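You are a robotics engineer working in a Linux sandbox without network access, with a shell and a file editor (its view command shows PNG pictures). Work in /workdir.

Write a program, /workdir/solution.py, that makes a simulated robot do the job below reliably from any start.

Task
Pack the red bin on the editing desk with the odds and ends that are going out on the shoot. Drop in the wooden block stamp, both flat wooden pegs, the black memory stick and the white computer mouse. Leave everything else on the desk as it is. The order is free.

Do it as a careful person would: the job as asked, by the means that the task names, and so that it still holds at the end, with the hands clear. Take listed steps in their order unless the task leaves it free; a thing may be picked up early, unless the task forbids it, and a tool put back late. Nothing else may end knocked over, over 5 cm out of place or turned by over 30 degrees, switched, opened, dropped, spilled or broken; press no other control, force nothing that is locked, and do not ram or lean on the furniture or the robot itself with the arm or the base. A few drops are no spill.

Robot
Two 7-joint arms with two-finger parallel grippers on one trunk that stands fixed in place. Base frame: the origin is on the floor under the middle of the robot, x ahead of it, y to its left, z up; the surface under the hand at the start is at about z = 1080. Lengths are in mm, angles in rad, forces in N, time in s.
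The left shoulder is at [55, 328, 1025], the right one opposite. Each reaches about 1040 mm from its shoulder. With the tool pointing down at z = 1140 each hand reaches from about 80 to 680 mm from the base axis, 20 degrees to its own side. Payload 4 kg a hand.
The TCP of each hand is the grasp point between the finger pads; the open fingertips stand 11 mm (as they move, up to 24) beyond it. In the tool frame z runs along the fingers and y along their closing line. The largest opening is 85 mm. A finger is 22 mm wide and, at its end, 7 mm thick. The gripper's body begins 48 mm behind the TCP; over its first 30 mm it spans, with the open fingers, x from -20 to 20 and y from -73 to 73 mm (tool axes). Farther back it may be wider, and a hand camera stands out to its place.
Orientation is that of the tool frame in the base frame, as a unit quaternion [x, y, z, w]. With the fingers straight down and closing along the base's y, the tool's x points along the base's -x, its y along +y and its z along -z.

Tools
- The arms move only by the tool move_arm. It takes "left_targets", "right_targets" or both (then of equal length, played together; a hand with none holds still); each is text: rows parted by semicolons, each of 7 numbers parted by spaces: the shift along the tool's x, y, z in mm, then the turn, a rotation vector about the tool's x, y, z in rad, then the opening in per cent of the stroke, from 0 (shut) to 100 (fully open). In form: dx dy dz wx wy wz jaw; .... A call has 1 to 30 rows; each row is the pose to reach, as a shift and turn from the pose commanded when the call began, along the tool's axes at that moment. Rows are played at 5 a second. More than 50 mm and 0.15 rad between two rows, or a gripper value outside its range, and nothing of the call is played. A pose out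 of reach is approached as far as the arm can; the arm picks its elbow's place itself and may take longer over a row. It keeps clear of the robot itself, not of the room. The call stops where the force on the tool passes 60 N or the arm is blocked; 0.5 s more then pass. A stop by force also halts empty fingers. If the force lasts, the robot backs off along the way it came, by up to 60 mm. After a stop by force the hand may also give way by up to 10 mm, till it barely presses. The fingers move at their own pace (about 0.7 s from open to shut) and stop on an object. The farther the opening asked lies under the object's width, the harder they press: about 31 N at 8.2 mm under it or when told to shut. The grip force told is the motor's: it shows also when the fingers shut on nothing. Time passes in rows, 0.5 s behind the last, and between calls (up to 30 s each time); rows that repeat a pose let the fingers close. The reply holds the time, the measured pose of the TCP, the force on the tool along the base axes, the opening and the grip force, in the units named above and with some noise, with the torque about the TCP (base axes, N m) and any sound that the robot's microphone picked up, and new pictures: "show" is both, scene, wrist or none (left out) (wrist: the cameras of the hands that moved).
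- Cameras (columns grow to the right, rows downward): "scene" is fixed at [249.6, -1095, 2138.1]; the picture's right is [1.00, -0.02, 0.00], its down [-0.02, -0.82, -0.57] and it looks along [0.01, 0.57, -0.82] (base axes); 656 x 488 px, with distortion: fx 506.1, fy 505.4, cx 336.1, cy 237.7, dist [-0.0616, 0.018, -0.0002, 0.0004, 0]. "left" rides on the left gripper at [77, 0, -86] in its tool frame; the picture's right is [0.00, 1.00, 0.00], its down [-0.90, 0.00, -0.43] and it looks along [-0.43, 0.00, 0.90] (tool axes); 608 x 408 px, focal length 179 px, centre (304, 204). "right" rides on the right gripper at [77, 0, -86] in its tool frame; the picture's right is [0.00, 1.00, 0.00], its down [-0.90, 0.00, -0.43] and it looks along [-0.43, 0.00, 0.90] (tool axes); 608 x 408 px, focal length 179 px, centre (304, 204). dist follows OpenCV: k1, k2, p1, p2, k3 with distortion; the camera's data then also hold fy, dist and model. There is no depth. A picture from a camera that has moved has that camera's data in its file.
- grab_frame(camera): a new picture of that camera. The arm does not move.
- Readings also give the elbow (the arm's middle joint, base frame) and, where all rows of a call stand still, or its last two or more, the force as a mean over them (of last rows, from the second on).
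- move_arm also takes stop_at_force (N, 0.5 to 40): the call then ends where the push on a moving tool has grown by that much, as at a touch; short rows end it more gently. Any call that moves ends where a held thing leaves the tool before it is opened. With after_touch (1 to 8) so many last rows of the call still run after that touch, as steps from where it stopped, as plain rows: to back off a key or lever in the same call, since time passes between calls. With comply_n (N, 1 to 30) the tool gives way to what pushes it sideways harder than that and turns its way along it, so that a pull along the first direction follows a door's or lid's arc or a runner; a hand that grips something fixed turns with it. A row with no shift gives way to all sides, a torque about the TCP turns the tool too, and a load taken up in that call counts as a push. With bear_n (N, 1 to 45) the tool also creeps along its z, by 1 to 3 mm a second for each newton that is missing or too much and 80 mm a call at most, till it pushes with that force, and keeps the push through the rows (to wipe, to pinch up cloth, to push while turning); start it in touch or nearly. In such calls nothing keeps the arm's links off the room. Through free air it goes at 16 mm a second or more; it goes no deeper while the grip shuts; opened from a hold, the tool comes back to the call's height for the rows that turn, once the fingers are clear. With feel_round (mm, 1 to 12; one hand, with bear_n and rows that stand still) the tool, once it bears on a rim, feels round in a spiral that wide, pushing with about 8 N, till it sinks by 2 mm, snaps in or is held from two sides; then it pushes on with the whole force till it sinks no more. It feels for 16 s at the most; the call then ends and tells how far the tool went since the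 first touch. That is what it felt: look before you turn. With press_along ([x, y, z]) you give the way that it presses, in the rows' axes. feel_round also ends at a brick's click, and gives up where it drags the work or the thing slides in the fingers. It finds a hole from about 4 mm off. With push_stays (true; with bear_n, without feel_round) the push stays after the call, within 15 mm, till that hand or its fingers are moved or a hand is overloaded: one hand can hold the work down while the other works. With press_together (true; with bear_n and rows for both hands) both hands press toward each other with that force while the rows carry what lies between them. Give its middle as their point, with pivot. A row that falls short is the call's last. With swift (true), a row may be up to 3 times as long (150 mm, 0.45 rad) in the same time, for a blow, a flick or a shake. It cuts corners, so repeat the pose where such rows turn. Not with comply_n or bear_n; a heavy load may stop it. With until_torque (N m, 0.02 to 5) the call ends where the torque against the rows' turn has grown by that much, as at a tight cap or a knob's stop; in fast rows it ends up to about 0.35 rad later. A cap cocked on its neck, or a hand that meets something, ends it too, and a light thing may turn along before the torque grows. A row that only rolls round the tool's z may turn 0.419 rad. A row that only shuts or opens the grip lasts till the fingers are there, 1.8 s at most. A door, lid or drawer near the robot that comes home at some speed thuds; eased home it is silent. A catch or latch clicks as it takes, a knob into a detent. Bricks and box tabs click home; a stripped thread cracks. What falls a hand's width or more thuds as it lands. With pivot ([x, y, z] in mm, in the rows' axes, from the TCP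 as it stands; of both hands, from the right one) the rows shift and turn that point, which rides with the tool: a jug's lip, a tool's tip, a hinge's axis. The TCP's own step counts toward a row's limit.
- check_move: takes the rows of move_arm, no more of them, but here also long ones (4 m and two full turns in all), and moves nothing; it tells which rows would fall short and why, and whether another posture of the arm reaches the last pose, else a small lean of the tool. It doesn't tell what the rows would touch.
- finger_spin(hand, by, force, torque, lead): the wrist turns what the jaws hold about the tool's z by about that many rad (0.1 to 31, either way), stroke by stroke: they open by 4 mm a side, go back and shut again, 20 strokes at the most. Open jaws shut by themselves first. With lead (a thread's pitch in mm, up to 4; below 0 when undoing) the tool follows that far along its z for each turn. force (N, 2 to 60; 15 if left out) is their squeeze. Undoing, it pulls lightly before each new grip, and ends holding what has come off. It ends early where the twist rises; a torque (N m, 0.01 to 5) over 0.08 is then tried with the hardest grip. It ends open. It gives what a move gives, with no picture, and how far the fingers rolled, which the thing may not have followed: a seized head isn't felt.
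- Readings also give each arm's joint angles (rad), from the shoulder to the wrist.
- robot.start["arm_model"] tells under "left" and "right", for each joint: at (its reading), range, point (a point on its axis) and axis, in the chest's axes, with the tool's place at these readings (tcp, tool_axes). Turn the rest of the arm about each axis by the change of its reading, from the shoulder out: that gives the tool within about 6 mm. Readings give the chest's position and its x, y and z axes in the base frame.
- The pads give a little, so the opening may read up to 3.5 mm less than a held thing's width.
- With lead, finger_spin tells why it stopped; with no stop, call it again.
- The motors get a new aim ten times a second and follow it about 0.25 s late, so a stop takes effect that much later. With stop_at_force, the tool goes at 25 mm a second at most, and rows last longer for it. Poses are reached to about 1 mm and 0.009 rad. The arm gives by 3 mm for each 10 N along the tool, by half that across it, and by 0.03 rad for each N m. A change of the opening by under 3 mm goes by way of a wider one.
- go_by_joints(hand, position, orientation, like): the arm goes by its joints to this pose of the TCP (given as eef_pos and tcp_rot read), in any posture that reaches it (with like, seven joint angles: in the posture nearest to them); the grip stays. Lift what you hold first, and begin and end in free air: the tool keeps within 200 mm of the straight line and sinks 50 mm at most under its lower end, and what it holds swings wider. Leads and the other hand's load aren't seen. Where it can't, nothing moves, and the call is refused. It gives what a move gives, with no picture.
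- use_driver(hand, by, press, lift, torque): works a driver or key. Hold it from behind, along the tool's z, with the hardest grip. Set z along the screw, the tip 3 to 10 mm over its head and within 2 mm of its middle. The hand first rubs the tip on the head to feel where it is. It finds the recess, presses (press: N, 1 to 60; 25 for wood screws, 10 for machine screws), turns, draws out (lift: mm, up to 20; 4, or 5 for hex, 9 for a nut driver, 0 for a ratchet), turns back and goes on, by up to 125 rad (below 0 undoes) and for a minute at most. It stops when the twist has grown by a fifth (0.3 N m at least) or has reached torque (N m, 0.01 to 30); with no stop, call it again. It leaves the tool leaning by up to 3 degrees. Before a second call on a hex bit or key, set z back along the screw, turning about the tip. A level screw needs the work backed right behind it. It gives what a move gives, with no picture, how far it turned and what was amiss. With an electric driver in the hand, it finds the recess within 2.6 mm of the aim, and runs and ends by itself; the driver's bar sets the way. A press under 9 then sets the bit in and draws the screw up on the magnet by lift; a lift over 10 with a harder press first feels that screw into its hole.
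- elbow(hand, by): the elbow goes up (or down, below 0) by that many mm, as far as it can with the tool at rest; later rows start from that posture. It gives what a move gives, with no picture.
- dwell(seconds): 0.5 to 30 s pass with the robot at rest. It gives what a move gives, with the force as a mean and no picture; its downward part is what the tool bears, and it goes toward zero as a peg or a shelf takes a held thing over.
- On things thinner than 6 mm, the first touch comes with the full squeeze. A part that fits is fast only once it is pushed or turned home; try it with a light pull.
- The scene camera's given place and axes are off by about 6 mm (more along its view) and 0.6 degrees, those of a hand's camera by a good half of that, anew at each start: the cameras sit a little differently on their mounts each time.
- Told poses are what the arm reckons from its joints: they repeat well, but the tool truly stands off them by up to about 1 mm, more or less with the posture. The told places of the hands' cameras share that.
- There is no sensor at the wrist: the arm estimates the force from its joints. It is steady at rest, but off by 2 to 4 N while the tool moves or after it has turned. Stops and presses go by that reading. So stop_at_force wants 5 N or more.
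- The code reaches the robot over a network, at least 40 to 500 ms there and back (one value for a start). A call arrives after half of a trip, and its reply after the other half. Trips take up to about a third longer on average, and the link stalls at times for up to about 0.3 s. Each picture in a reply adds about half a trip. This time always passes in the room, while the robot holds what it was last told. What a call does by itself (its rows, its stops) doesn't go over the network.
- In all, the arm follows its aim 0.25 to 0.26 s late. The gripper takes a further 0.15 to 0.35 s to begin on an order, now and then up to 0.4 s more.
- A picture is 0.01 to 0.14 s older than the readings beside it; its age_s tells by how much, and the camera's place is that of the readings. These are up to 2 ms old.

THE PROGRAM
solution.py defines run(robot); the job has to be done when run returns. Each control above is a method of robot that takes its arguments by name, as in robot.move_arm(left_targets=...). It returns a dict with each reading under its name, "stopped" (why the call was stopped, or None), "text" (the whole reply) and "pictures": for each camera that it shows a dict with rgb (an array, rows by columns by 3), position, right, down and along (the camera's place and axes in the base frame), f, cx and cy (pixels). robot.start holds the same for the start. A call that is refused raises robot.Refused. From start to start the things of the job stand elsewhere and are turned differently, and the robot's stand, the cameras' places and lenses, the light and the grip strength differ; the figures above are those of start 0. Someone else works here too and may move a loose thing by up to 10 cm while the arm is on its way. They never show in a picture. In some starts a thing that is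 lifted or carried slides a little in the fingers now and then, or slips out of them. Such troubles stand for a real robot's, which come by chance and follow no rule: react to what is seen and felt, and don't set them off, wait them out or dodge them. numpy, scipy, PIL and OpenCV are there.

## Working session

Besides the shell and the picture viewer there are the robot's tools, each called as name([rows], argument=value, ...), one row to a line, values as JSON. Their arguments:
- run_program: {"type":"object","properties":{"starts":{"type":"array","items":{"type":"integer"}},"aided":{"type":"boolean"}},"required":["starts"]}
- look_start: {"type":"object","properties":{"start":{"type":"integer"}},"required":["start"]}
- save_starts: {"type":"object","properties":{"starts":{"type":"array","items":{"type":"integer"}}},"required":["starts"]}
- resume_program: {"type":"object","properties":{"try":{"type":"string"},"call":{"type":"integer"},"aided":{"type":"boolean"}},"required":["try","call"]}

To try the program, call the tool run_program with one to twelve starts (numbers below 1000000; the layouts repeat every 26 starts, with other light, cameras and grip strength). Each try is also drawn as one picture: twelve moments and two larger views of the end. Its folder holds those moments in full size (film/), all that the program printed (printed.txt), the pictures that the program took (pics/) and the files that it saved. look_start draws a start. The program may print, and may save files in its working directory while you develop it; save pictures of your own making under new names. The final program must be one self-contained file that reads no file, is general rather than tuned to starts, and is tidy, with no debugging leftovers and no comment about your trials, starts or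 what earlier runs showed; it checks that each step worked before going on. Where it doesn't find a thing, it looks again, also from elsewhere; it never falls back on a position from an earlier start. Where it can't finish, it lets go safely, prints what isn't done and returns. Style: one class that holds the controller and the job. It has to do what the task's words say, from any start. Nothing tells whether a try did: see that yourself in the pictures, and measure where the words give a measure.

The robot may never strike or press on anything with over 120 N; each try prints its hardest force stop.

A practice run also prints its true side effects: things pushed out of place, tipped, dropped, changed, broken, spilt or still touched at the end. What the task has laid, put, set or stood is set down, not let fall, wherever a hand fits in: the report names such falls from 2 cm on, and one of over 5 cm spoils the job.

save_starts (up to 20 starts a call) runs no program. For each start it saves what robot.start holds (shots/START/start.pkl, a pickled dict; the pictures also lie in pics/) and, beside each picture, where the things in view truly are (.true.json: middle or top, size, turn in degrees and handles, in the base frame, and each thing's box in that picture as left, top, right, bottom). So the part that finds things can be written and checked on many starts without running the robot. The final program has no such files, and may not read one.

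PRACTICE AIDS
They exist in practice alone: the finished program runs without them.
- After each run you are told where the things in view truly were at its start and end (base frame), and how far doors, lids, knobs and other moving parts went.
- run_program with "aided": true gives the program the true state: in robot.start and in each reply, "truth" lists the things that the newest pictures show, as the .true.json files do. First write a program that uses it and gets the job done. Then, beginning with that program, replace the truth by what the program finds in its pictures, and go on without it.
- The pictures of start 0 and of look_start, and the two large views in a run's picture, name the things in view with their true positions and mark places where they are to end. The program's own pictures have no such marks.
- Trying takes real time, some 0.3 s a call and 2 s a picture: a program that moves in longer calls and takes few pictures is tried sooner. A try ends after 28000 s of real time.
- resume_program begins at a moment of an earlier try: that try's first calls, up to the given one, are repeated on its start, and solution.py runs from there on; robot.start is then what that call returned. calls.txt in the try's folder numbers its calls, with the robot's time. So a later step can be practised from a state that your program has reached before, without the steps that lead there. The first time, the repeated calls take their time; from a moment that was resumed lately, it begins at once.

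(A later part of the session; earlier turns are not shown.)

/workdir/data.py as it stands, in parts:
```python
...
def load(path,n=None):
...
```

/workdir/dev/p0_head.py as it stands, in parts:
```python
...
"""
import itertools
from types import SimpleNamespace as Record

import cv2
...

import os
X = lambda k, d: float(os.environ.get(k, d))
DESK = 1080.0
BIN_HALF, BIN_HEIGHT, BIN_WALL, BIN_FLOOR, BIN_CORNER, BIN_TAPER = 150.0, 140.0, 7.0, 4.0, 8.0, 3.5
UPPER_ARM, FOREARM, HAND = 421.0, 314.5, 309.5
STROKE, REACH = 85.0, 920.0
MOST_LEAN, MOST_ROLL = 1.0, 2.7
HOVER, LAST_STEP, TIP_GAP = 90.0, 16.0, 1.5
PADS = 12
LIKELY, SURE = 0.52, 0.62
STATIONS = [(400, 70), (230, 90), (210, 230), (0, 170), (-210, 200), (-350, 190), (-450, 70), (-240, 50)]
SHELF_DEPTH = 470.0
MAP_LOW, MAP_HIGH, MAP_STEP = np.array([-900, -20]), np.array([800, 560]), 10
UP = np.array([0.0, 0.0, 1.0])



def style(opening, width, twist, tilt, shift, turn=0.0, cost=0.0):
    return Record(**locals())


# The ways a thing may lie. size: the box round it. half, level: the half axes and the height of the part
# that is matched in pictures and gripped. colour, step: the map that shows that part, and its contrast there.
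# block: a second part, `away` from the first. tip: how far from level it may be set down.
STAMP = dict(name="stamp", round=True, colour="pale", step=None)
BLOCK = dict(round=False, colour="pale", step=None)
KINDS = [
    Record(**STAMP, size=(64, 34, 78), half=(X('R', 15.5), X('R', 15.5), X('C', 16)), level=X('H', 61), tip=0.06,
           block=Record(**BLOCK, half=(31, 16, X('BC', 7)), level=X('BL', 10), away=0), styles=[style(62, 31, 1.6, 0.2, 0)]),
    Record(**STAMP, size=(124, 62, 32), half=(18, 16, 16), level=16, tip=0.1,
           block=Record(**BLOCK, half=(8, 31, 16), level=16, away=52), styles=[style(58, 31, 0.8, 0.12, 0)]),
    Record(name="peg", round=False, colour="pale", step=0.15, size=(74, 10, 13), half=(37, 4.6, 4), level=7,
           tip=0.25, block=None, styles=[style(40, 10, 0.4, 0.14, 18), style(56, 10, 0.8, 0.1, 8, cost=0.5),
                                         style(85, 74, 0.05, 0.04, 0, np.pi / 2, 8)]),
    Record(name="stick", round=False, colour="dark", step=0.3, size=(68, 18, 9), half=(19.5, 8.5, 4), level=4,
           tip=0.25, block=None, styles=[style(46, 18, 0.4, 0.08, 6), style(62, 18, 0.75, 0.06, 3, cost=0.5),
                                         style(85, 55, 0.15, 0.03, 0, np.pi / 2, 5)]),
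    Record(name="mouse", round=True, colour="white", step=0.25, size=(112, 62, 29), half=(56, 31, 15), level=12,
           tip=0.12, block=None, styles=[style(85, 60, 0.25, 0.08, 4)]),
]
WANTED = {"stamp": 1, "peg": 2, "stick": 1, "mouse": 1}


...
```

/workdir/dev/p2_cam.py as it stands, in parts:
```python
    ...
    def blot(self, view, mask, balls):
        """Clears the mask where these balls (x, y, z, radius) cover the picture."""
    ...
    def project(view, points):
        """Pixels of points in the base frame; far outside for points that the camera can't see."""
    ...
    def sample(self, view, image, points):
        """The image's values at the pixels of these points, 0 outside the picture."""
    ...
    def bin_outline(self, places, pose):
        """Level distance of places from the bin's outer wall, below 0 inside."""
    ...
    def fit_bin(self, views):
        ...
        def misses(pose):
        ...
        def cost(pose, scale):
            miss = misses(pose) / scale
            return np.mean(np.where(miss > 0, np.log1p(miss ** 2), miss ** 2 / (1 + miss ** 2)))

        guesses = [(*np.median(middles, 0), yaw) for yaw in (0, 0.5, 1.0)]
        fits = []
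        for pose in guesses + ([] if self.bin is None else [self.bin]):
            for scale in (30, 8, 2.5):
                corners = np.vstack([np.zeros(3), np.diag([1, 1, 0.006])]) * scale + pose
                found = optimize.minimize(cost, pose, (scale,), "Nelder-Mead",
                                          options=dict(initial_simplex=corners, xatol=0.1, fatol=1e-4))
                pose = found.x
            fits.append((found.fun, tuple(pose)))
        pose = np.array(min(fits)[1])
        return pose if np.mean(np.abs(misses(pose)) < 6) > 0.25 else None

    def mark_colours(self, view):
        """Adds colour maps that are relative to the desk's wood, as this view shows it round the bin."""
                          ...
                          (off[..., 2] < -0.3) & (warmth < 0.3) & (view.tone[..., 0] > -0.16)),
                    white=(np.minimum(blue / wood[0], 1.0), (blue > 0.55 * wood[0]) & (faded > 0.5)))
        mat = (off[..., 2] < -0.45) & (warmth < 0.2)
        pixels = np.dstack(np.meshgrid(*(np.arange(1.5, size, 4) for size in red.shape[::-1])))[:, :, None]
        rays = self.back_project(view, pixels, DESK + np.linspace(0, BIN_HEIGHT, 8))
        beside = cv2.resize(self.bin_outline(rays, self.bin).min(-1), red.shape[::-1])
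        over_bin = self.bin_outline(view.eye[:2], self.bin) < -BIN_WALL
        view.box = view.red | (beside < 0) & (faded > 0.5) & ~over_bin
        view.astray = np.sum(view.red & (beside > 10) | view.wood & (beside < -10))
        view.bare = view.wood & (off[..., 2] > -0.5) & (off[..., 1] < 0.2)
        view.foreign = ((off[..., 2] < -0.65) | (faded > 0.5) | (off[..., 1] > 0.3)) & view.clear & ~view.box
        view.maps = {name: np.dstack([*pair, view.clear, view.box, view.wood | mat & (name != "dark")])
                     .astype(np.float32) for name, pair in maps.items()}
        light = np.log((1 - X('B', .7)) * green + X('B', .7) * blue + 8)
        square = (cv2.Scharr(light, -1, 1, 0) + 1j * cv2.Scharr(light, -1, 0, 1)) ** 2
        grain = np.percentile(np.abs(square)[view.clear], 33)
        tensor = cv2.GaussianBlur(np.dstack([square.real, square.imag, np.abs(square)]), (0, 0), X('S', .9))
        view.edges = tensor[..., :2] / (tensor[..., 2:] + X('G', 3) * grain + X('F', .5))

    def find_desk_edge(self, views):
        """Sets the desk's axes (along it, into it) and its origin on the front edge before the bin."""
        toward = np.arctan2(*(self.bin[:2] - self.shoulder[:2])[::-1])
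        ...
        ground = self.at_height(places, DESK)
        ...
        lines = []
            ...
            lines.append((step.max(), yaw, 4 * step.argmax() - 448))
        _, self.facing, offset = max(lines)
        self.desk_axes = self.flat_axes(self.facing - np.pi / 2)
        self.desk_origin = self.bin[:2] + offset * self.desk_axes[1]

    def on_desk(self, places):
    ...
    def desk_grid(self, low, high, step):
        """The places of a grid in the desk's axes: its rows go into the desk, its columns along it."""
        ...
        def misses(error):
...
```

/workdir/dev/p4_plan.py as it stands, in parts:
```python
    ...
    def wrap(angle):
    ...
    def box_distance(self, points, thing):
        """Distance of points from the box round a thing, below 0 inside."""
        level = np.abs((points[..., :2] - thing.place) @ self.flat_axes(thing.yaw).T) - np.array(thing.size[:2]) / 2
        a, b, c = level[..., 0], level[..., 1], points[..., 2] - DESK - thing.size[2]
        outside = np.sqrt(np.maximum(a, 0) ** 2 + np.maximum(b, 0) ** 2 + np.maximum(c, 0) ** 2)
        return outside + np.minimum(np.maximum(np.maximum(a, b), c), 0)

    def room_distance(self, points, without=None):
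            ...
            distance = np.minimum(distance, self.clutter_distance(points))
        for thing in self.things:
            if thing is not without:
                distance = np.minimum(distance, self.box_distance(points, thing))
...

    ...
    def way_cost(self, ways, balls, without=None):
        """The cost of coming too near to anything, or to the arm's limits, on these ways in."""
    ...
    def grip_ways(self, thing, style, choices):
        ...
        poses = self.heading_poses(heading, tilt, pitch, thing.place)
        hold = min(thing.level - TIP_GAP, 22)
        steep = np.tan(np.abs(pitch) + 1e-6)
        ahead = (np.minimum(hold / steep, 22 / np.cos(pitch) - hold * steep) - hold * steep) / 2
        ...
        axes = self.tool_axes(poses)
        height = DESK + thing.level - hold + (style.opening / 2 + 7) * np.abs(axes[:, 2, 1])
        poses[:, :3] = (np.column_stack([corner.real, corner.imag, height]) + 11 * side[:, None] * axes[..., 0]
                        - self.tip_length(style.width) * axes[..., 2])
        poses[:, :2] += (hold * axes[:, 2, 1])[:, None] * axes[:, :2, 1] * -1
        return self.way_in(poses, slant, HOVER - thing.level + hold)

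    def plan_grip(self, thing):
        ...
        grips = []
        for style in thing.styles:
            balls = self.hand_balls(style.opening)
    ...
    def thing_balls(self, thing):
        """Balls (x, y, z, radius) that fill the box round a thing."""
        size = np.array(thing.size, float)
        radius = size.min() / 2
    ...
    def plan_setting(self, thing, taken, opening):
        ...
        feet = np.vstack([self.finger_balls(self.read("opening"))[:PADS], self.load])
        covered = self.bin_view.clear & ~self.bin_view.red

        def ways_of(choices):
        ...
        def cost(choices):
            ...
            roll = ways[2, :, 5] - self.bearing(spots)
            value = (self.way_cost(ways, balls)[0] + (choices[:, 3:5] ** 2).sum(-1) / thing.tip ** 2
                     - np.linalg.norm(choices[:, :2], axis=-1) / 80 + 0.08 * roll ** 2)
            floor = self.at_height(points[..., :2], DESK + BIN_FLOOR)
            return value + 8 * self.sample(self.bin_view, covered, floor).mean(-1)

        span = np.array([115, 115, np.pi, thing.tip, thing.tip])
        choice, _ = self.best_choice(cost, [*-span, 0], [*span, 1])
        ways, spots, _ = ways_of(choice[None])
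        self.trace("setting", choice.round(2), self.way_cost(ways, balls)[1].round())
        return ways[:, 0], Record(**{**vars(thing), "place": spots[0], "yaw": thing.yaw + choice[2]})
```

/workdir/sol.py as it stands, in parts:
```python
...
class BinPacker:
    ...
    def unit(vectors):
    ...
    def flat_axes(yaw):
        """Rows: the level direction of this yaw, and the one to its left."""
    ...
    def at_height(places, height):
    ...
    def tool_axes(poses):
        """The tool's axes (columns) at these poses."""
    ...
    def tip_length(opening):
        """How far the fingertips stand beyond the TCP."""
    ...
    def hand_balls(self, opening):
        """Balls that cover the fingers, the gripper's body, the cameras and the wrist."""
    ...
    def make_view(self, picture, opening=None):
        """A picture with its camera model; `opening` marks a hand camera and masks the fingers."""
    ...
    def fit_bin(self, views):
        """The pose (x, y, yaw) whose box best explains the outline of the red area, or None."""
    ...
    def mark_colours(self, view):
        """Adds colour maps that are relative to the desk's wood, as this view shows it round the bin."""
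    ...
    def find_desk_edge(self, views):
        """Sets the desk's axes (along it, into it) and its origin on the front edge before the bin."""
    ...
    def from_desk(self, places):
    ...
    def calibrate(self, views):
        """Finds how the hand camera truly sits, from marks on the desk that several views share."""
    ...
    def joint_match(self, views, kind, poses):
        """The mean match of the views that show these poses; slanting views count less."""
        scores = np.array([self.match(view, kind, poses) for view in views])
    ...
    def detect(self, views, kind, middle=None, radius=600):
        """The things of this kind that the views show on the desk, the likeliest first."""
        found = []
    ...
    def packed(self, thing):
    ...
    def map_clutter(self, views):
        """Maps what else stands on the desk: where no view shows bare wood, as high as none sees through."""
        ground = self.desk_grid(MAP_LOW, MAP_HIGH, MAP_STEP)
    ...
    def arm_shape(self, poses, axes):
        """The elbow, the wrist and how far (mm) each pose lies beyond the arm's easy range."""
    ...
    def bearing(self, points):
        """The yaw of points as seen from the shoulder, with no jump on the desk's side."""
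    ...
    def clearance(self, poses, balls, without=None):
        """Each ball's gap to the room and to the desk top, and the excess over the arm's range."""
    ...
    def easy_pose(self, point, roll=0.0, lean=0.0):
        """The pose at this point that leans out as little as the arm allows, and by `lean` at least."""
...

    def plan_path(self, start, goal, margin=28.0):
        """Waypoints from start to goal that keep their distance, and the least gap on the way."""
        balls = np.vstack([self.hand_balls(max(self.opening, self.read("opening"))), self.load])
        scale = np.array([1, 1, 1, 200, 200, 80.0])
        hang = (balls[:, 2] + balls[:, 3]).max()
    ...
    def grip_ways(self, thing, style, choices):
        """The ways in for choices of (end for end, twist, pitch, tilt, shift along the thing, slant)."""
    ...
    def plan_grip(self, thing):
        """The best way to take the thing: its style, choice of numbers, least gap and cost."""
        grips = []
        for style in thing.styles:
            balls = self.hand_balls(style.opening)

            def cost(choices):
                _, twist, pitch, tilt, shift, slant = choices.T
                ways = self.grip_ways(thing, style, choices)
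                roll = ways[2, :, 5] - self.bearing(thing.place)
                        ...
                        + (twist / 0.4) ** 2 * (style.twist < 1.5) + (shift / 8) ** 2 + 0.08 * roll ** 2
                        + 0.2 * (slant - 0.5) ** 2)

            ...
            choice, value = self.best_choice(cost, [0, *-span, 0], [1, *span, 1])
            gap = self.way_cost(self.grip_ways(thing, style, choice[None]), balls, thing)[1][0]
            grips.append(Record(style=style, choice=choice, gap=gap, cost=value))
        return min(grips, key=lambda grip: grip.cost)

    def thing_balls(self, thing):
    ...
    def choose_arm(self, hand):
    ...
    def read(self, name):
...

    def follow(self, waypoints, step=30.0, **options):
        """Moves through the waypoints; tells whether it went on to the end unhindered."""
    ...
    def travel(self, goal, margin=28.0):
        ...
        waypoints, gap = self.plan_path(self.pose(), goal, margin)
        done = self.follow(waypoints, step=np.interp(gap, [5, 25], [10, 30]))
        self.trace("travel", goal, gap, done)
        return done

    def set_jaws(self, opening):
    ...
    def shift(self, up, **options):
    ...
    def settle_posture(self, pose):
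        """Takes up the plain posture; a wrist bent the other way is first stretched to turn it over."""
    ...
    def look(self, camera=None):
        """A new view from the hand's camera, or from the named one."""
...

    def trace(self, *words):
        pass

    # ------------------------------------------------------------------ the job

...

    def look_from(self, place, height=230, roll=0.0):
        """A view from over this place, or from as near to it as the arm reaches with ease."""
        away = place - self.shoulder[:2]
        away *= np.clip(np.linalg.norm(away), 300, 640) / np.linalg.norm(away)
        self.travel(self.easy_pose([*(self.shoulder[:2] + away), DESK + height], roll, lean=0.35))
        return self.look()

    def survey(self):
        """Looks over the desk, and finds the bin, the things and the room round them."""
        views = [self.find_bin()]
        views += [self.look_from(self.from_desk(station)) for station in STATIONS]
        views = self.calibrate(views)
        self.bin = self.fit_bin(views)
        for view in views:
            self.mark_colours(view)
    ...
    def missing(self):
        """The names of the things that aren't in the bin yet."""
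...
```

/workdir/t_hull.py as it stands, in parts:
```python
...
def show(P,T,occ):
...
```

```bash
cd /workdir && cp -r dev dev_old1 && python3 - <<'E'
import re
def sub(f,a,b):
    s=open(f).read();assert s.count(a)==1,(f,a,s.count(a));open(f,'w').write(s.replace(a,b))
h='dev/p0_head.py'
s=open(h).read()
s=s[:s.index('import os')]+'''DESK = 1080.0
SHELF_DEPTH = 470.0
BIN_HALF, BIN_HEIGHT, BIN_WALL, BIN_FLOOR, BIN_CORNER, BIN_TAPER = 150.0, 140.0, 7.0, 4.0, 8.0, 3.5
UPPER_ARM, FOREARM, HAND = 421.0, 314.5, 309.5
STROKE, REACH = 85.0, 920.0
MOST_LEAN, MOST_ROLL = 1.0, 2.7
HOVER, LAST_STEP, TIP_GAP = 90.0, 16.0, 1.5
PADS = 12
LIKELY, SURE = 0.52, 0.64
ATTEMPTS, SEARCHES, MOST_MISSES = 40, 2, 4
UP = np.array([0.0, 0.0, 1.0])

# In the desk's axes (along its front edge from the bin, and into it): where to look from, and what to map.
STATIONS = [(400, 70), (230, 90), (210, 230), (0, 170), (-210, 200), (-350, 190), (-450, 70), (-240, 50)]
MAP_LOW, MAP_HIGH, MAP_STEP = np.array([-900, -20]), np.array([800, 560]), 10

# The cells of the bin's floor, in its own axes.
FLOOR_STEP = 2
FLOOR = np.moveaxis(np.mgrid[-136:137:FLOOR_STEP, -136:137:FLOOR_STEP], 0, -1)

# A way to grip. opening: that of the jaws coming in. width: that of the thing between them. turn: the
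# hand's yaw from the thing's. twist, tilt, shift: how far the grip may stray from square, level and centred.
Style = namedtuple("Style", "opening width twist tilt shift turn cost", defaults=(0.0, 0.0))

# What is matched in pictures. half, level: its half axes and height. colour, step: the map that shows it
# and its contrast there (None: by its edges alone). away: its distance from the part that is gripped.
Part = namedtuple("Part", "round half level colour step away", defaults=("pale", None, 0))

# A way that a thing may lie. size: the box round it. part: what is gripped. block: a second part.
# gain: evens out the kinds' scores. tip: how far from level it may be set down.
Kind = namedtuple("Kind", "name size part block gain tip styles")
KINDS = [
    Kind("stamp", (64, 34, 78), Part(True, (15.5, 15.5, 16), 61), Part(False, (31, 16, 7), 10), 1.25, 0.06,
         [Style(62, 31, 1.6, 0.2, 0)]),
    Kind("stamp", (124, 62, 32), Part(True, (18, 16, 16), 16), Part(False, (8, 31, 16), 16, away=52), 1.0, 0.1,
         [Style(58, 31, 0.8, 0.12, 0)]),
    Kind("peg", (74, 10, 13), Part(False, (37, 4.6, 4), 7, "pale", 0.15), None, 1.0, 0.25,
         [Style(40, 10, 0.4, 0.14, 18), Style(56, 10, 0.8, 0.1, 8, 0, 0.5),
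          Style(85, 74, 0.05, 0.04, 0, np.pi / 2, 8)]),
    Kind("stick", (68, 18, 9), Part(False, (19.5, 8.5, 4), 4, "dark", 0.3), None, 1.05, 0.25,
         [Style(46, 18, 0.4, 0.08, 6), Style(62, 18, 0.75, 0.06, 3, 0, 0.5),
          Style(85, 55, 0.15, 0.03, 0, np.pi / 2, 5)]),
    Kind("mouse", (112, 62, 29), Part(True, (56, 31, 15), 12, "white", 0.25), None, 1.0, 0.12,
         [Style(85, 60, 0.25, 0.08, 4)]),
]


class BinPacker:
    """The controller of one arm, its sight and the job."""

    def __init__(self, robot):
        self.robot = robot
        self.state = robot.start
        self.random = np.random.default_rng(0)
        self.hand = self.shoulder = self.ahead = self.roll_sign = None
        self.opening, self.roll_range = STROKE, MOST_ROLL
        self.load = np.zeros((0, 4))
        self.mount_error = np.zeros(6)
        self.wood_tone = np.array([0.35, 0.7, 6.0])
        self.bin = self.desk_axes = self.desk_origin = self.clutter = None
        self.through, self.foreign, self.flat = 0, 0, False
        self.covered = np.zeros(FLOOR.shape[:2], bool)
        self.missing = ["stamp", "peg", "peg", "stick", "mouse"]
        self.things, self.packed, self.misses = [], [], []

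'''
s=s.replace("import itertools\n","import itertools\nfrom collections import namedtuple\n")
open(h,'w').write(s)
c='dev/p2_cam.py'
sub(c,"""        view.astray = np.sum(view.red & (beside > 10) | view.wood & (beside < -10))
""","")
sub(c,"np.log((1 - X('B', .7)) * green + X('B', .7) * blue + 8)","np.log(0.3 * green + 0.7 * blue + 8)")
sub(c,"X('S', .9)","0.9")
sub(c,"X('G', 3) * grain + X('F', .5)","3 * grain + 0.5")
sub(c,"""            miss = misses(pose) / scale
            return np.mean(np.where(miss > 0, np.log1p(miss ** 2), miss ** 2 / (1 + miss ** 2)))
""","""            miss = misses(pose) / scale
            moved = 0 if self.bin is None else np.linalg.norm(pose[:2] - self.bin[:2])
            return (np.mean(np.where(miss > 0, np.log1p(miss ** 2), miss ** 2 / (1 + miss ** 2)))
                    + 0.005 * np.log1p((moved / 10) ** 2) * 30 / scale)
""")
sub(c,"""        pose = np.array(min(fits)[1])
""","""        pose = np.array(min(fits)[1])
        if self.bin is not None:
            pose[2] = self.bin[2] + self.wrap(4 * (pose[2] - self.bin[2])) / 4
""")
sub(c,"_, self.facing, offset = max(lines)","_, facing, offset = max(lines)")
sub(c,"self.flat_axes(self.facing - np.pi / 2)","self.flat_axes(facing - np.pi / 2)")
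E
cat > dev/p3_find.py <<'E'
    # ------------------------------------------------------------------ the things

    @staticmethod
    def outline(part, slope):
        """Points (complex, in the part's axes) on its outline as seen along `slope`, just within it
        on its upper side, and their normals. They come in four groups: each end and each side."""
        a, b, c = part.half
        if part.round:
            normals = np.exp(1j * np.pi / 12 * (np.arange(24) - 2.5))
            rise = c * (normals * slope.conj()).real
            points = a * a * normals.real + 1j * b * b * normals.imag + c * rise * slope
            points /= np.sqrt((a * normals.real) ** 2 + (b * normals.imag) ** 2 + rise ** 2)
            return points, 0.65 * points, normals
        spread = np.linspace(-1, 1, 6)
        points = np.concatenate([a + 0.3j * b * spread, 0.85 * a * spread + 1j * b])
        points, normals = np.concatenate([points, -points]), np.repeat([1, 1j, -1, -1j], 6)
        return points + c * slope * np.sign((normals * slope.conj()).real), points + c * slope, normals

    def match(self, view, part, poses):
        """How well (up to 1) the view shows the part at poses (x, y, yaw); nan where it is hidden."""
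        middle, turn = poses[:, :1] + 1j * poses[:, 1:2], np.exp(1j * poses[:, 2:])
        height = view.eye[2] - DESK - part.level
        slope = (middle - complex(*view.eye[:2])) / height
        outer, inner, normals = self.outline(part, slope / turn)
        gap = np.clip(1.7 * height * np.hypot(np.abs(slope), 1) / view.focal[0], 2.2, 4.2)
        probes = [inner - gap * normals, outer + gap * normals, outer + 13 * normals, outer, outer + 1j * normals]
        probes = middle + turn * np.stack(probes)
        probes = self.at_height(np.stack([probes.real, probes.imag], -1), DESK + part.level)
        inside, outside, around = self.sample(view, view.maps[part.colour], probes[:3])
        shown = (inside[..., 2] > 0.99) & (outside[..., 2] > 0.99) & (inside[..., 3] < 0.5)
        count = np.maximum(shown.sum(-1), 1)
        tangent = self.unit(self.project(view, probes[4]) - self.project(view, probes[3])) @ [1, -1j]
        sharp = -(self.sample(view, view.edges, probes[3]) @ [1, 1j] * tangent ** 2).real
        marks = np.minimum(1.5 * sharp, 1)
        if part.step:
            marks = 0.55 * marks + 0.45 * np.tanh((inside[..., 0] - outside[..., 0]) / part.step)
        groups = np.where(shown, marks, 0.45).reshape(len(poses), 4, 6).mean(-1)
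        coloured = (inside[..., 1] * shown).sum(-1) / count
        bare = ((around[..., 3] + around[..., 4] + 0.5 - 0.5 * around[..., 2]) * shown).sum(-1) / count
        score = 0.7 * groups.mean(-1) + 0.3 * groups.min(-1)
        score *= np.minimum(coloured / 0.55, 1) * np.minimum(bare / 0.6, 1)
        return np.where((shown.mean(-1) > 0.55) & (np.abs(slope[:, 0]) < 1.8), score, np.nan)

    def joint_match(self, views, part, poses):
        """The mean match of the views that show these poses; slanting views count less."""
        scores = np.array([self.match(view, part, poses) for view in views])
        rays = self.unit(np.array([view.eye for view in views]) - [*poses[0, :2], DESK + part.level])
        weights = np.isfinite(scores) * rays[:, 2:] ** 5
        scores = np.nan_to_num(scores).clip(0)
        weights *= 0.3 + scores
        return (scores * weights).sum(0) / (weights.sum(0) + 0.04)

    def seeds(self, view, part):
        """The poses on the desk that look most like the part in one view."""
        step = max(part.half[1] / 5, 3.0)
        centre = self.on_desk(view.eye)
        low, high = np.maximum(centre - 600, [-900, -12]), np.minimum(centre + 600, [900, SHELF_DEPTH])
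        if np.any(high - low < 4 * step):
            return []
        ground = self.at_height(self.desk_grid(low, high, step), DESK + part.level)
        colour, fits, clear, _, bare = np.moveaxis(self.sample(view, view.maps[part.colour], ground), -1, 0)
        core, around, bare = (cv2.GaussianBlur(image, (0, 0), share * part.half[1] / step)
                              for image, share in ((colour, 0.3), (colour, 1.8), (bare, 3.0)))
        if part.step:
            appeal = (core - around - 0.3 * part.step) * (fits > 0.5)
        else:
            edges = np.linalg.norm(self.sample(view, view.edges, ground), axis=-1)
            appeal = (cv2.GaussianBlur(edges, (0, 0), 3.5) - 0.2) * (cv2.blur(fits, (7, 7)) > 0.6)
        ground = ground[..., :2]
        likely = (appeal > 0) & (clear > 0.5) & (bare > 0.2) & (self.bin_outline(ground, self.bin) > 0)
        likely &= np.linalg.norm(ground - view.eye[:2], axis=-1) < 1.8 * (view.eye[2] - DESK - part.level)
        places = ground[likely & (np.linalg.norm(ground - self.shoulder[:2], axis=-1) < REACH)]
        if not len(places):
            return []
        yaws = np.linspace(0, np.pi, int(1 + min(5 * part.half[0] / part.half[1] - 5, 23)), endpoint=False)
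        poses = np.column_stack([np.repeat(places, len(yaws), 0), np.tile(yaws, len(places))])
        spine = np.linspace(-1, 1, 7) * (part.half[0] - part.half[1]) * np.exp(1j * poses[:, 2:])
        spine = self.on_desk(poses[:, None, :2] + np.stack([spine.real, spine.imag], -1))
        along = ndimage.map_coordinates(appeal, ((spine - low) / step).T[::-1], order=1)
        poses = poses[np.argsort(-np.sort(along, axis=0)[1:4].sum(0))[:3000]]
        scores = np.nan_to_num(self.match(view, part, poses))
        found = []
        while len(found) < 4 and scores.max() > 0.3:
            found.append(poses[scores.argmax()])
            scores[np.linalg.norm(poses[:, :2] - found[-1][:2], axis=-1) < 25] = 0
        return found

    def detect(self, views, kind):
        """The things of this kind that the views show on the desk, the likeliest first."""
        found = []
        steps = np.mgrid[-1:2, -1:2, -1:2].reshape(3, -1).T * [1, 1, 1 / kind.part.half[0]]
        for pose in [pose for view in views for pose in self.seeds(view, kind.part)]:
            if any(np.linalg.norm(pose[:2] - thing.place) < 8 and thing.score > SURE for thing in found):
                continue
            showing = [view for view in views if np.isfinite(self.match(view, kind.part, pose[None])[0])]
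            for spread in (3.0, 1.5, 1.0, 0.6, 0.3):
                scores = self.joint_match(showing, kind.part, pose + spread * steps)
                pose = pose + spread * steps[scores.argmax()]
            yaw, score = pose[2], scores.max()
            if kind.block:
                yaws = np.radians(np.arange(0, 360, 5))
                blocks = np.column_stack([pose[:2] + kind.block.away * self.flat_axes(yaws)[0].T, yaws])
                scores = self.joint_match(showing, kind.block, blocks)
                yaw, score = yaws[scores.argmax()], 0.6 * score + 0.5 * scores.max()
            found.append(Record(kind=kind, place=pose[:2], yaw=yaw, score=kind.gain * score))
        return self.distinct(found)

    def overlap(self, one, other):
        return min(self.box_distance(np.array([*a.place, DESK]), b) for a, b in ((one, other), (other, one))) < 3

    def distinct(self, things):
        """The things, the likeliest first, without those that lie where a likelier one does."""
        kept = []
        for thing in sorted(things, key=lambda thing: -thing.score):
            if not any(self.overlap(thing, other) for other in kept):
                kept.append(thing)
        return kept

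    def sure_things(self):
        return [thing for thing in self.things if thing.score > SURE]

    def forget(self, thing):
        self.things = [other for other in self.things if other is not thing]

    def update(self, views):
        """Brings the things on the desk and the map up to date; gives the things that these views show."""
        seen = self.distinct([thing for kind in KINDS if kind.name in self.missing
                              for thing in self.detect(views, kind) if thing.score > LIKELY])
        for thing in self.things:
            scores = [self.match(view, thing.kind.part, np.array([[*thing.place, thing.yaw]])) for view in views]
            if np.isfinite(scores).any() and np.nanmax(scores) < 0.3:
                thing.score = min(thing.score, LIKELY)
            if thing.kind.name not in self.missing or any(
                    other.kind is thing.kind and self.overlap(thing, other) and other.score + 0.15 > thing.score
                    for other in seen):
                self.forget(thing)
        self.things = self.distinct(seen + self.things)
        self.map_clutter(views)
        return seen

    def map_clutter(self, views):
        """Maps what else stands on the desk: where no view shows bare wood, as high as none sees through."""
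        ground = self.desk_grid(MAP_LOW, MAP_HIGH, MAP_STEP)
        levels = np.arange(0, 400, MAP_STEP)[:, None, None]
        cells = self.at_height(np.broadcast_to(ground, levels.shape[:1] + ground.shape), DESK + levels)
        for view in views:
            bare = ndimage.binary_erosion(view.bare).astype(np.uint8)
            for thing in self.sure_things():
                self.blot(view, bare, self.thing_balls(thing))
            self.through += self.sample(view, bare, cells) > 0.5
            self.foreign += self.sample(view, ndimage.binary_dilation(view.foreign), cells[0]) > 0.5
        depth = self.on_desk(ground)[..., 1]
        standing = (self.through[0] == 0) & (self.foreign > 0) & (depth > 15)
        standing &= self.bin_outline(ground, self.bin) > 15
        open_air = ndimage.minimum_filter1d(self.through > 0, 3, axis=0, origin=-1) | (levels > 220)
        patches = ndimage.label(ndimage.binary_opening(standing, iterations=2))[0]
        for thing in self.sure_things():
            apart = self.box_distance(cells[0], thing)
            self.flat |= apart < 14
            under = patches[apart < 0].max(initial=0)
            if thing.kind.name == "mouse" and under:
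                self.flat |= ndimage.binary_dilation(patches == under, iterations=3) & (apart < 260)
        heights = MAP_STEP * open_air.argmax(0) * standing * np.logical_not(self.flat)
        unseen = (levels < ndimage.grey_dilation(heights, 5)) & (levels > 50) & (self.through == 0)
        solid = (levels < heights) | unseen | (depth > SHELF_DEPTH) & (levels < 260)
        self.clutter = MAP_STEP * (ndimage.distance_transform_edt(~solid) - 0.5)

    def clutter_distance(self, points):
        along, deep = np.moveaxis(self.on_desk(points) - MAP_LOW, -1, 0)
        index = np.stack([points[..., 2] - DESK, deep, along]) / MAP_STEP
        return ndimage.map_coordinates(self.clutter, index, order=1, mode="nearest")

E
python3 - <<'E'
def sub(f,a,b,n=1):
    s=open(f).read();assert s.count(a)==n,(f,a,s.count(a));open(f,'w').write(s.replace(a,b))
p='/workdir/dev/p4_plan.py'
sub(p,"""        level = np.abs((points[..., :2] - thing.place) @ self.flat_axes(thing.yaw).T) - np.array(thing.size[:2]) / 2
        a, b, c = level[..., 0], level[..., 1], points[..., 2] - DESK - thing.size[2]
""","""        length, width, height = thing.kind.size
        level = np.abs((points[..., :2] - thing.place) @ self.flat_axes(thing.yaw).T)
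        a, b, c = level[..., 0] - length / 2, level[..., 1] - width / 2, points[..., 2] - DESK - height
""")
sub(p,"""        for thing in self.things:
            if thing is not without:""","""        for thing in self.sure_things() + self.packed:
            if thing is not without:""")
sub(p,"        hold = min(thing.level - TIP_GAP, 22)\n","        level = thing.kind.part.level\n        hold = min(level - TIP_GAP, 22)\n")
sub(p,"DESK + thing.level - hold","DESK + level - hold")
sub(p,"HOVER - thing.level + hold","HOVER - level + hold")
sub(p,"poses[:, :2] += (hold * axes[:, 2, 1])[:, None] * axes[:, :2, 1] * -1","poses[:, :2] -= hold * axes[:, 2:, 1] * axes[:, :2, 1]")
sub(p,"for style in thing.styles:","for style in thing.kind.styles:")
sub(p,"np.array(thing.size, float)","np.array(thing.kind.size, float)")
sub(p,"        covered = self.bin_view.clear & ~self.bin_view.red\n","        crowd = cv2.GaussianBlur(self.covered.astype(float), (0, 0), 4)\n        tip = thing.kind.tip\n")
sub(p,"/ thing.tip ** 2","/ tip ** 2")
sub(p,"""            floor = self.at_height(points[..., :2], DESK + BIN_FLOOR)
            return value + 8 * self.sample(self.bin_view, covered, floor).mean(-1)
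""","""            cells = ((points[..., :2] - self.bin[:2]) @ self.flat_axes(self.bin[2]).T - FLOOR[0, 0]) / FLOOR_STEP
            return value + 8 * ndimage.map_coordinates(crowd, cells.T, order=1).max(0)
""")
sub(p,"thing.tip, thing.tip]","tip, tip]")
sub(p,"""        self.trace("setting", choice.round(2), self.way_cost(ways, balls)[1].round())
        return ways[:, 0], Record(**{**vars(thing), "place": spots[0], "yaw": thing.yaw + choice[2]})
""","""        return ways[:, 0], Record(kind=thing.kind, place=spots[0], yaw=thing.yaw + choice[2])
""")
E
tail -5 dev/p4_plan.py; grep -n "cost(choices)" dev/p4_plan.py
```

```text
        span = np.array([115, 115, np.pi, tip, tip])
        choice, _ = self.best_choice(cost, [*-span, 0], [*span, 1])
        ways, spots, _ = ways_of(choice[None])
        return ways[:, 0], Record(kind=thing.kind, place=spots[0], yaw=thing.yaw + choice[2])

118:            best = choices[np.argsort(cost(choices))[:12]]
121:        costs = cost(choices)
169:            def cost(choices):
211:        def cost(choices):
```

```bash
cd /workdir && python3 - <<'E'
def sub(f,a,b,n=1):
    s=open(f).read();assert s.count(a)==n,(f,a,s.count(a));open(f,'w').write(s.replace(a,b))
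p='/workdir/dev/p4_plan.py'
sub(p,'''        """The best way to take the thing: its style, choice of numbers, least gap and cost."""
        grips = []
''','''        """The best way to take the thing: its style, choice of numbers, least gap and cost.
        Where a grip has missed before, a random bias leads to another one."""
        grips = []
''')
sub(p,'''            balls = self.hand_balls(style.opening)

            def cost(choices):
                _, twist''','''            balls = self.hand_balls(style.opening)
            bias = self.misses_at(thing) * self.random.normal(size=6) * [1, 2, 1, 0, 0.1, 0]

            def cost(choices):
                _, twist''')
sub(p,"+ 0.2 * (slant - 0.5) ** 2)","+ 0.2 * (slant - 0.5) ** 2 + (choices - [0.5, 0, 0, 0, 0, 0]) @ bias)")
sub(p,'''            gap = self.way_cost(self.grip_ways(thing, style, choice[None]), balls, thing)[1][0]
            grips.append(Record(style=style, choice=choice, gap=gap, cost=value))
        return min(grips, key=lambda grip: grip.cost)
''','''            grips.append(Record(thing=thing, style=style, choice=choice, cost=value))
        return min(grips, key=lambda grip: grip.cost)

    def grip_way(self, grip):
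        """The way in for a grip, and its least gap."""
        ways = self.grip_ways(grip.thing, grip.style, grip.choice[None])
        return ways[:, 0], self.way_cost(ways, self.hand_balls(grip.style.opening), grip.thing)[1][0]

    def misses_at(self, thing):
        return sum(np.linalg.norm(place - thing.place) < 20 for place in self.misses)
''')
sub(p,"its style, choice of numbers, least gap and cost.","its style, choice of numbers and cost.")
sub(p,'''        balls = np.vstack([self.hand_balls(max(self.opening, self.read("opening"))), self.load])
        scale''','''        balls = self.moving_balls()
        scale''')
sub(p,'''    def plan_path(self, start, goal, margin=28.0):''','''    def moving_balls(self):
        """The balls of the hand, as wide as it is or is about to be, and of its load."""
        return np.vstack([self.hand_balls(max(self.opening, self.read("opening"))), self.load])

    def plan_path(self, start, goal, margin):''')
p='/workdir/dev/p5_move.py'
sub(p,'''        done = self.follow(waypoints, step=np.interp(gap, [5, 25], [10, 30]))
        self.trace("travel", goal, gap, done)
        return done
''','''        if gap > 0:
            return self.follow(waypoints, step=np.interp(gap, [5, 25], [10, 30]))
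        own_gap = self.clearance(self.pose(), self.moving_balls())[0].min()
        return gap > min(own_gap, 0) - 20 and self.follow(waypoints, step=10, stop_at_force=12)
''')
sub(p,'''    def trace(self, *words):
        pass

''','''    def look_from(self, place, height=230, roll=0.0):
        """A view from over this place, or from as near to it as the arm reaches with room and ease."""
        away = place - self.shoulder[:2]
        away *= np.clip(np.linalg.norm(away), 300, 640) / np.linalg.norm(away)
        poses = np.array([self.easy_pose([*(self.shoulder[:2] + away), DESK + height + more], roll, lean=0.35)
                          for more in range(0, 140, 20)])
        balls = np.vstack([self.hand_balls(STROKE), self.load])
        gaps = self.clearance(poses, balls)[0].min(-1)
        arrived = self.travel(poses[np.argmax(np.minimum(gaps, 28))])
        if arrived and self.opening < STROKE and not len(self.load):
            self.set_jaws(STROKE)
        return self.look()

''')
sub(p,'''    def follow(self''','''    def roll(self):
        """The spin of the tool from where its camera is on the far side from the shoulder."""
        return self.pose()[5] - self.bearing(self.pose())

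    def follow(self''')
E
cat > dev/p6_job.py <<'E'
    # ------------------------------------------------------------------ finding

    def rise(self):
        """Lifts the hand straight up, over the low things that may stand beside it."""
        return self.follow([self.easy_pose(self.pose()[:3] + 55 * UP, self.roll())], step=15)

    def find_bin(self):
        """Finds the bin in the scene picture, or else from either hand as it rises."""
        self.bin = self.fit_bin([self.make_view(self.robot.start["pictures"]["scene"])])
        for hand in ("left", "right") * 3:
            if self.bin is None:
                self.choose_arm(hand)
                self.rise()
                self.bin = self.fit_bin([self.look(), self.look("scene")])
        if self.bin is None:
            raise LookupError("the red bin is nowhere to be seen")

    def take_up_arm(self):
        """Brings the arm that is nearer to the bin up before it, in the plain posture."""
        self.choose_arm("left" if self.bin[1] > 0 else "right")
        self.rise()
        outlook = [*(self.shoulder[:2] + 340 * self.flat_axes(self.ahead)[0]), DESK + 260]
        self.roll_range = max(MOST_ROLL, abs(self.roll()) + 0.1)
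        self.travel(self.easy_pose(outlook, np.clip(self.roll(), -2.2, 2.2)), margin=45)
        self.roll_range = MOST_ROLL
        self.settle_posture(self.easy_pose(outlook, lean=0.35))

    def locate_bin(self, views):
        """Puts the bin, with all that is in it, where these views show it; gives how far off that is."""
        old, new = self.bin, self.fit_bin(views)
        if new is None or np.linalg.norm(new[:2] - old[:2]) > 200:
            return 0.0
        self.bin = new
        for thing in self.packed:
            thing.place = new[:2] + (thing.place - old[:2]) @ self.flat_axes(new[2] - old[2])
            thing.yaw += new[2] - old[2]
        for view in views:
            self.mark_colours(view)
        return np.linalg.norm((new - old) * [1, 1, BIN_HALF])

    def survey(self):
        """Looks over the desk, and finds the bin, the things and the room round them."""
        views = [self.look()]
        self.locate_bin(views)
        self.find_desk_edge(views + [self.look("scene")])
        views = self.calibrate(views + [self.look_from(self.from_desk(station)) for station in STATIONS])
        self.locate_bin(views)
        self.find_desk_edge(views)
        self.update(views)

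    def look_into_bin(self, roll=0.0):
        """A view from over the bin, which is followed if it was moved; None if the hand didn't get there."""
        for _ in range(3):
            place = self.bin[:2] + 110 * self.unit(self.shoulder[:2] - self.bin[:2])
            view = self.look_from(place, BIN_HEIGHT + 80, roll)
            if self.bin_outline(view.eye[:2], self.bin) > 0:
                return None
            if self.locate_bin([view]) < 20:
                break
        return view

    def newly_covered(self):
        """Looks into the bin; gives the places on its floor that have been covered since the last such look."""
        view = self.look_into_bin() or self.look_into_bin()
        if view is None:
            return np.zeros((0, 2))
        floor = self.bin[:2] + FLOOR @ self.flat_axes(self.bin[2])
        covered = self.sample(view, view.clear & ~view.red, self.at_height(floor, DESK + BIN_FLOOR + 4)) > 0.5
        fresh = ndimage.binary_opening(covered & ~ndimage.binary_dilation(self.covered, iterations=3))
        self.covered = covered
        return floor[fresh]

    def search(self, places):
        """Looks from one place after another, till all that is missing has been seen."""
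        for place in places:
            if not Counter(self.missing) - Counter(thing.kind.name for thing in self.sure_things()):
                break
            place = self.from_desk(np.clip(self.on_desk(place), [-700, 30], [700, 330]))
            self.update([self.look_from(place, 200, self.random.uniform(-0.5, 0.5))])

    def ring(self, middle, radius):
        return middle + radius * self.flat_axes(self.random.uniform(0, 2) + np.arange(5) * 0.4 * np.pi)[0].T

    def search_desk(self):
        stations = self.from_desk(STATIONS + self.random.normal(size=(len(STATIONS), 2)) * 30)
        self.search([*stations, *self.ring(self.bin[:2], 220), *self.from_desk([(-650, 200), (600, 200)])])

    def examine(self, thing):
        """Takes a near look at a doubtful thing, and drops it if the doubt remains."""
        self.forget(thing)
        self.update([self.look_from(thing.place, 130)])
        if not any(self.overlap(thing, other) for other in self.sure_things()):
            self.misses += [thing.place] * (MOST_MISSES // 2)

    # ------------------------------------------------------------------ the job

    def holding(self, style):
        return 0.5 * style.width - 1 < self.read("opening") < 1.15 * style.width + 6

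    def touch_down(self, pose, beyond):
        """Feels its way down to the pose and `beyond` it; gives how high over the pose it came to rest."""
        self.follow([pose - [0, 0, beyond, 0, 0, 0]], step=2, stop_at_force=6)
        return self.pose()[2] - pose[2]

    def withdraw(self, way):
        """Goes back up a way in, from wherever on it the hand is."""
        return self.follow(way[1::-1] if self.pose()[2] < way[1, 2] else way[:1], step=13)

    def aim(self, grip):
        """Goes over the thing, looks again and corrects the grip; tells whether that is still good."""
        thing, (way, gap) = grip.thing, self.grip_way(grip)
        self.opening = grip.style.opening
        if not self.travel(way[0]):
            self.misses.append(thing.place)
            return False
        self.forget(thing)
        self.update([self.look()])
        near = [other for other in self.sure_things()
                if other.kind is thing.kind and np.linalg.norm(other.place - thing.place) < 16]
        if not near:
            self.misses.append(thing.place)
            self.search([thing.place, *self.ring(thing.place, 100)])
            return False
        grip.thing = near[0]
        turn = self.wrap(2 * (grip.thing.yaw - thing.yaw)) / 2
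        grip.thing.yaw = thing.yaw + turn
        if grip.style.twist > 1.5:
            grip.choice[1] -= turn
            turn = 0.0
        return abs(turn) < 0.25 and self.grip_way(grip)[1] > min(gap, 8) - 4

    def close_in(self, grip, way):
        """Lowers the fingers round the thing, to just over the desk, and shuts them; tells if they hold it."""
        style = grip.style
        if not self.follow(way[:2], step=8, stop_at_force=8):
            return False
        if grip.thing.kind.part.level > 30:
            high = self.touch_down(way[2], 0)
        else:
            growth = self.tip_length(style.width) - self.tip_length(style.opening)
            spare = TIP_GAP - growth * self.tool_axes(way[2])[2, 2]
            high = self.touch_down(way[2], spare + 2) + spare
            self.shift(spare + max(-high, 0) + 0.5)
        if high > 6:
            return False
        self.set_jaws(0.0)
        return self.holding(style)

    def carry(self, grip, taken, release):
        """Brings the held thing down onto free floor in the bin. Gives the way that it came in by and
        the thing as it lies there, or None twice."""
        for _ in range(3):
            if self.holding(grip.style):
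                self.look_into_bin(np.clip(self.roll(), -1.5, 1.5))
            if not self.holding(grip.style):
                break
            way, lying = self.plan_setting(grip.thing, taken, release)
            if self.travel(way[0]) and self.holding(grip.style):
                if self.follow(way[1:2], step=8, stop_at_force=8):
                    self.touch_down(way[2], 10)
                return way, lying if self.holding(grip.style) else None
        return None, None

    def let_go(self):
        """Lowers what the hand may hold till it rests, opens the fingers and rises."""
        if len(self.load) and self.read("opening") > 3:
            self.shift(DESK + 15 - self.pose()[2], step=4, stop_at_force=6)
            self.set_jaws(min(self.read("opening") + 20, STROKE))
        self.load = self.load[:0]
        while self.pose()[2] < DESK + HOVER and self.rise():
            pass

    def pack(self, grip):
        """Takes a thing, sets it down in the bin and looks that it is there; if not, looks where it fell."""
        thing, style, (way, _) = grip.thing, grip.style, self.grip_way(grip)
        if not self.close_in(grip, way):
            self.set_jaws(style.opening)
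            self.withdraw(way)
            self.misses.append(thing.place)
            return
        self.forget(thing)
        thing.yaw += grip.choice[1] * (style.twist < 1.5)
        taken, release = self.pose(), min(style.width + 20, STROKE)
        self.load = self.thing_balls(thing)
        self.load[:, :3] = (self.load[:, :3] - taken[:3]) @ self.tool_axes(taken)
        self.withdraw(way)
        way, lying = self.carry(grip, taken, release)
        parted = self.pose()[:2]
        if way is not None:
            self.shift(2)
            self.set_jaws(release)
            self.withdraw(way)
            self.load = self.load[:0]
        self.let_go()
        places = self.newly_covered()
        if len(places) * FLOOR_STEP ** 2 > 200:
            yaw = np.angle(np.sum(((places - places.mean(0)) @ [1, 1j]) ** 2)) / 2
            self.packed.append(lying or Record(kind=thing.kind, place=places.mean(0), yaw=yaw))
            self.missing.remove(thing.kind.name)
            self.things = [other for other in self.things if other.kind.name in self.missing]
        else:
            self.search([parted, *self.ring(parted, 130)])

    def work(self):
        self.find_bin()
        self.take_up_arm()
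        self.survey()
        self.newly_covered()
        searches = 0
        for _ in range(ATTEMPTS):
            things = [thing for thing in self.things if self.misses_at(thing) < MOST_MISSES]
            grips = [self.plan_grip(thing) for thing in things if thing.score > SURE]
            if grips:
                grip = min(grips, key=lambda g: g.cost + 4 * self.misses_at(g.thing) - 40 * min(g.thing.score, 0.8))
                if self.aim(grip):
                    self.pack(grip)
            elif things:
                self.examine(things[0])
            elif self.missing and searches < SEARCHES:
                searches += 1
                self.search_desk()
            else:
                break

    def do_job(self):
        try:
            self.work()
        except (self.robot.Refused, LookupError, ValueError) as trouble:
            print(f"Had to stop: {trouble}")
            self.let_go()
        print(f"Not in the bin: {', '.join(self.missing)}." if self.missing else "All five things are in the bin.")
E
sed -i 's/from collections import namedtuple/from collections import Counter, namedtuple/' dev/p0_head.py
cat > dev/fin.py <<'E'


def run(robot):
    BinPacker(robot).do_job()
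E
cat > dev/d3.py <<'E'


def make_dev(robot):
    import pickle, traceback
    log=[];out=[];np.set_printoptions(suppress=True,linewidth=200,precision=2)
    class W:
        start=robot.start
        def __getattr__(s,n): return getattr(robot,n)
        def grab_frame(s,camera):
            r=robot.grab_frame(camera=camera);p=dict(r['pictures'][camera]);p['rgb']=cv2.imencode('.png',np.ascontiguousarray(p['rgb']))[1]
            log.append(dict(camera=camera,picture=p,truth=r.get('truth'),load=P.load.copy(),bin=P.bin,mount=P.mount_error,state={k:v for k,v in P.state.items() if k not in('pictures','truth','arm_model')}))
            out.append(f"pic {len(log)-1}");return r
        def move_arm(s,**k):
            r=robot.move_arm(**k)
            if r['stopped'] and 'as much as was asked' not in r['stopped']: say('STOP '+r['stopped'][:60]+f" at {P.pose()[:3].round()}",True)
            return r
    def say(t,loud=False):
        out.append(f"{P.state['clock']:.0f} {t}")
        if loud: print(out[-1])
    def nm(t): return f"{t.kind.name}{KINDS.index(t.kind)}@{t.place.round()}/{np.degrees(t.yaw)%180:.0f} {getattr(t,'score',0):.2f}"
    B=BinPacker
    class D(B):
        def plan_path(s,*a):
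            r=B.plan_path(s,*a);s.gap=r[1];return r
        def travel(s,goal,**k):
            done=B.travel(s,goal,**k);p=s.pose();e=s.arm_shape(p,s.tool_axes(p))[0]
            say(f"travel {goal.round(2)} gap {s.gap:.0f} {done}",s.gap<3 or not done and not s.state['stopped']);out[-1]+=f" miss {np.abs(p-goal).round(2)} elbow off {np.linalg.norm(e-s.read('elbow')):.0f} {s.read('joint angles')}"
            return done
        def update(s,v):
            r=B.update(s,v);say('seen '+' '.join(map(nm,r))+' | '+' '.join(nm(t) for t in s.things if not any(t is o for o in r)));return r
        def aim(s,g):
            t=nm(g.thing);say(f"grip {t} o{g.style.opening} {g.choice} gap {s.grip_way(g)[1]:.0f} cost {g.cost:.1f}")
            r=B.aim(s,g);say(f"aim {t} {r} gap {s.grip_way(g)[1]:.0f}",not r);return r
        def touch_down(s,*a):
            r=B.touch_down(s,*a);say(f"touch {r:.1f} opening {s.read('opening')}");return r
        def close_in(s,g,w):
            r=B.close_in(s,g,w);say(f"close {nm(g.thing)} {r} {s.read('opening')}",not r);return r
        def plan_setting(s,t,k,o):
            w,l=B.plan_setting(s,t,k,o);say(f"setting {nm(l)} gap {s.way_cost(w[:,None],np.vstack([s.hand_balls(o),s.load]))[1]}");return w,l
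        def newly_covered(s):
            r=B.newly_covered(s);say(f"covered {len(r)*4} of {s.covered.sum()*4}",20<len(r)*4<400);return r
        def locate_bin(s,v):
            r=B.locate_bin(s,v);say(f"bin {s.bin} by {r:.1f}",r>8 and s.clutter is not None);return r
        def examine(s,t):
            say('examine '+nm(t),True);B.examine(s,t)
        def search_desk(s):
            say('search desk',True);B.search_desk(s)
        def work(s):
            try: B.work(s)
            except Exception: traceback.print_exc();raise
    P=D(W());P.say=say
    def save():
        print('pics',len(log))
        open('trace.txt','w').write('\n'.join(out)+'\n')
        pickle.dump(dict(start=robot.start,log=log,out=out,desk=(P.desk_axes,P.desk_origin)),open('log.pkl','wb'))
    return P,save
E
cat > dev/r1.py <<'E'


def run(robot):
    P,save=make_dev(robot)
    try: P.do_job()
    finally: save()
E
cat > mk.sh <<'E'
#!/bin/sh
cd /workdir; cat dev/p[0-9]*.py > sol.py; cat sol.py $@ > solution.py
E
./mk.sh dev/d3.py dev/r1.py; python3 -c "import solution"; python3 -m pyflakes sol.py 2>&1 | head
```

```text
python3.13: No module named pyflakes
```

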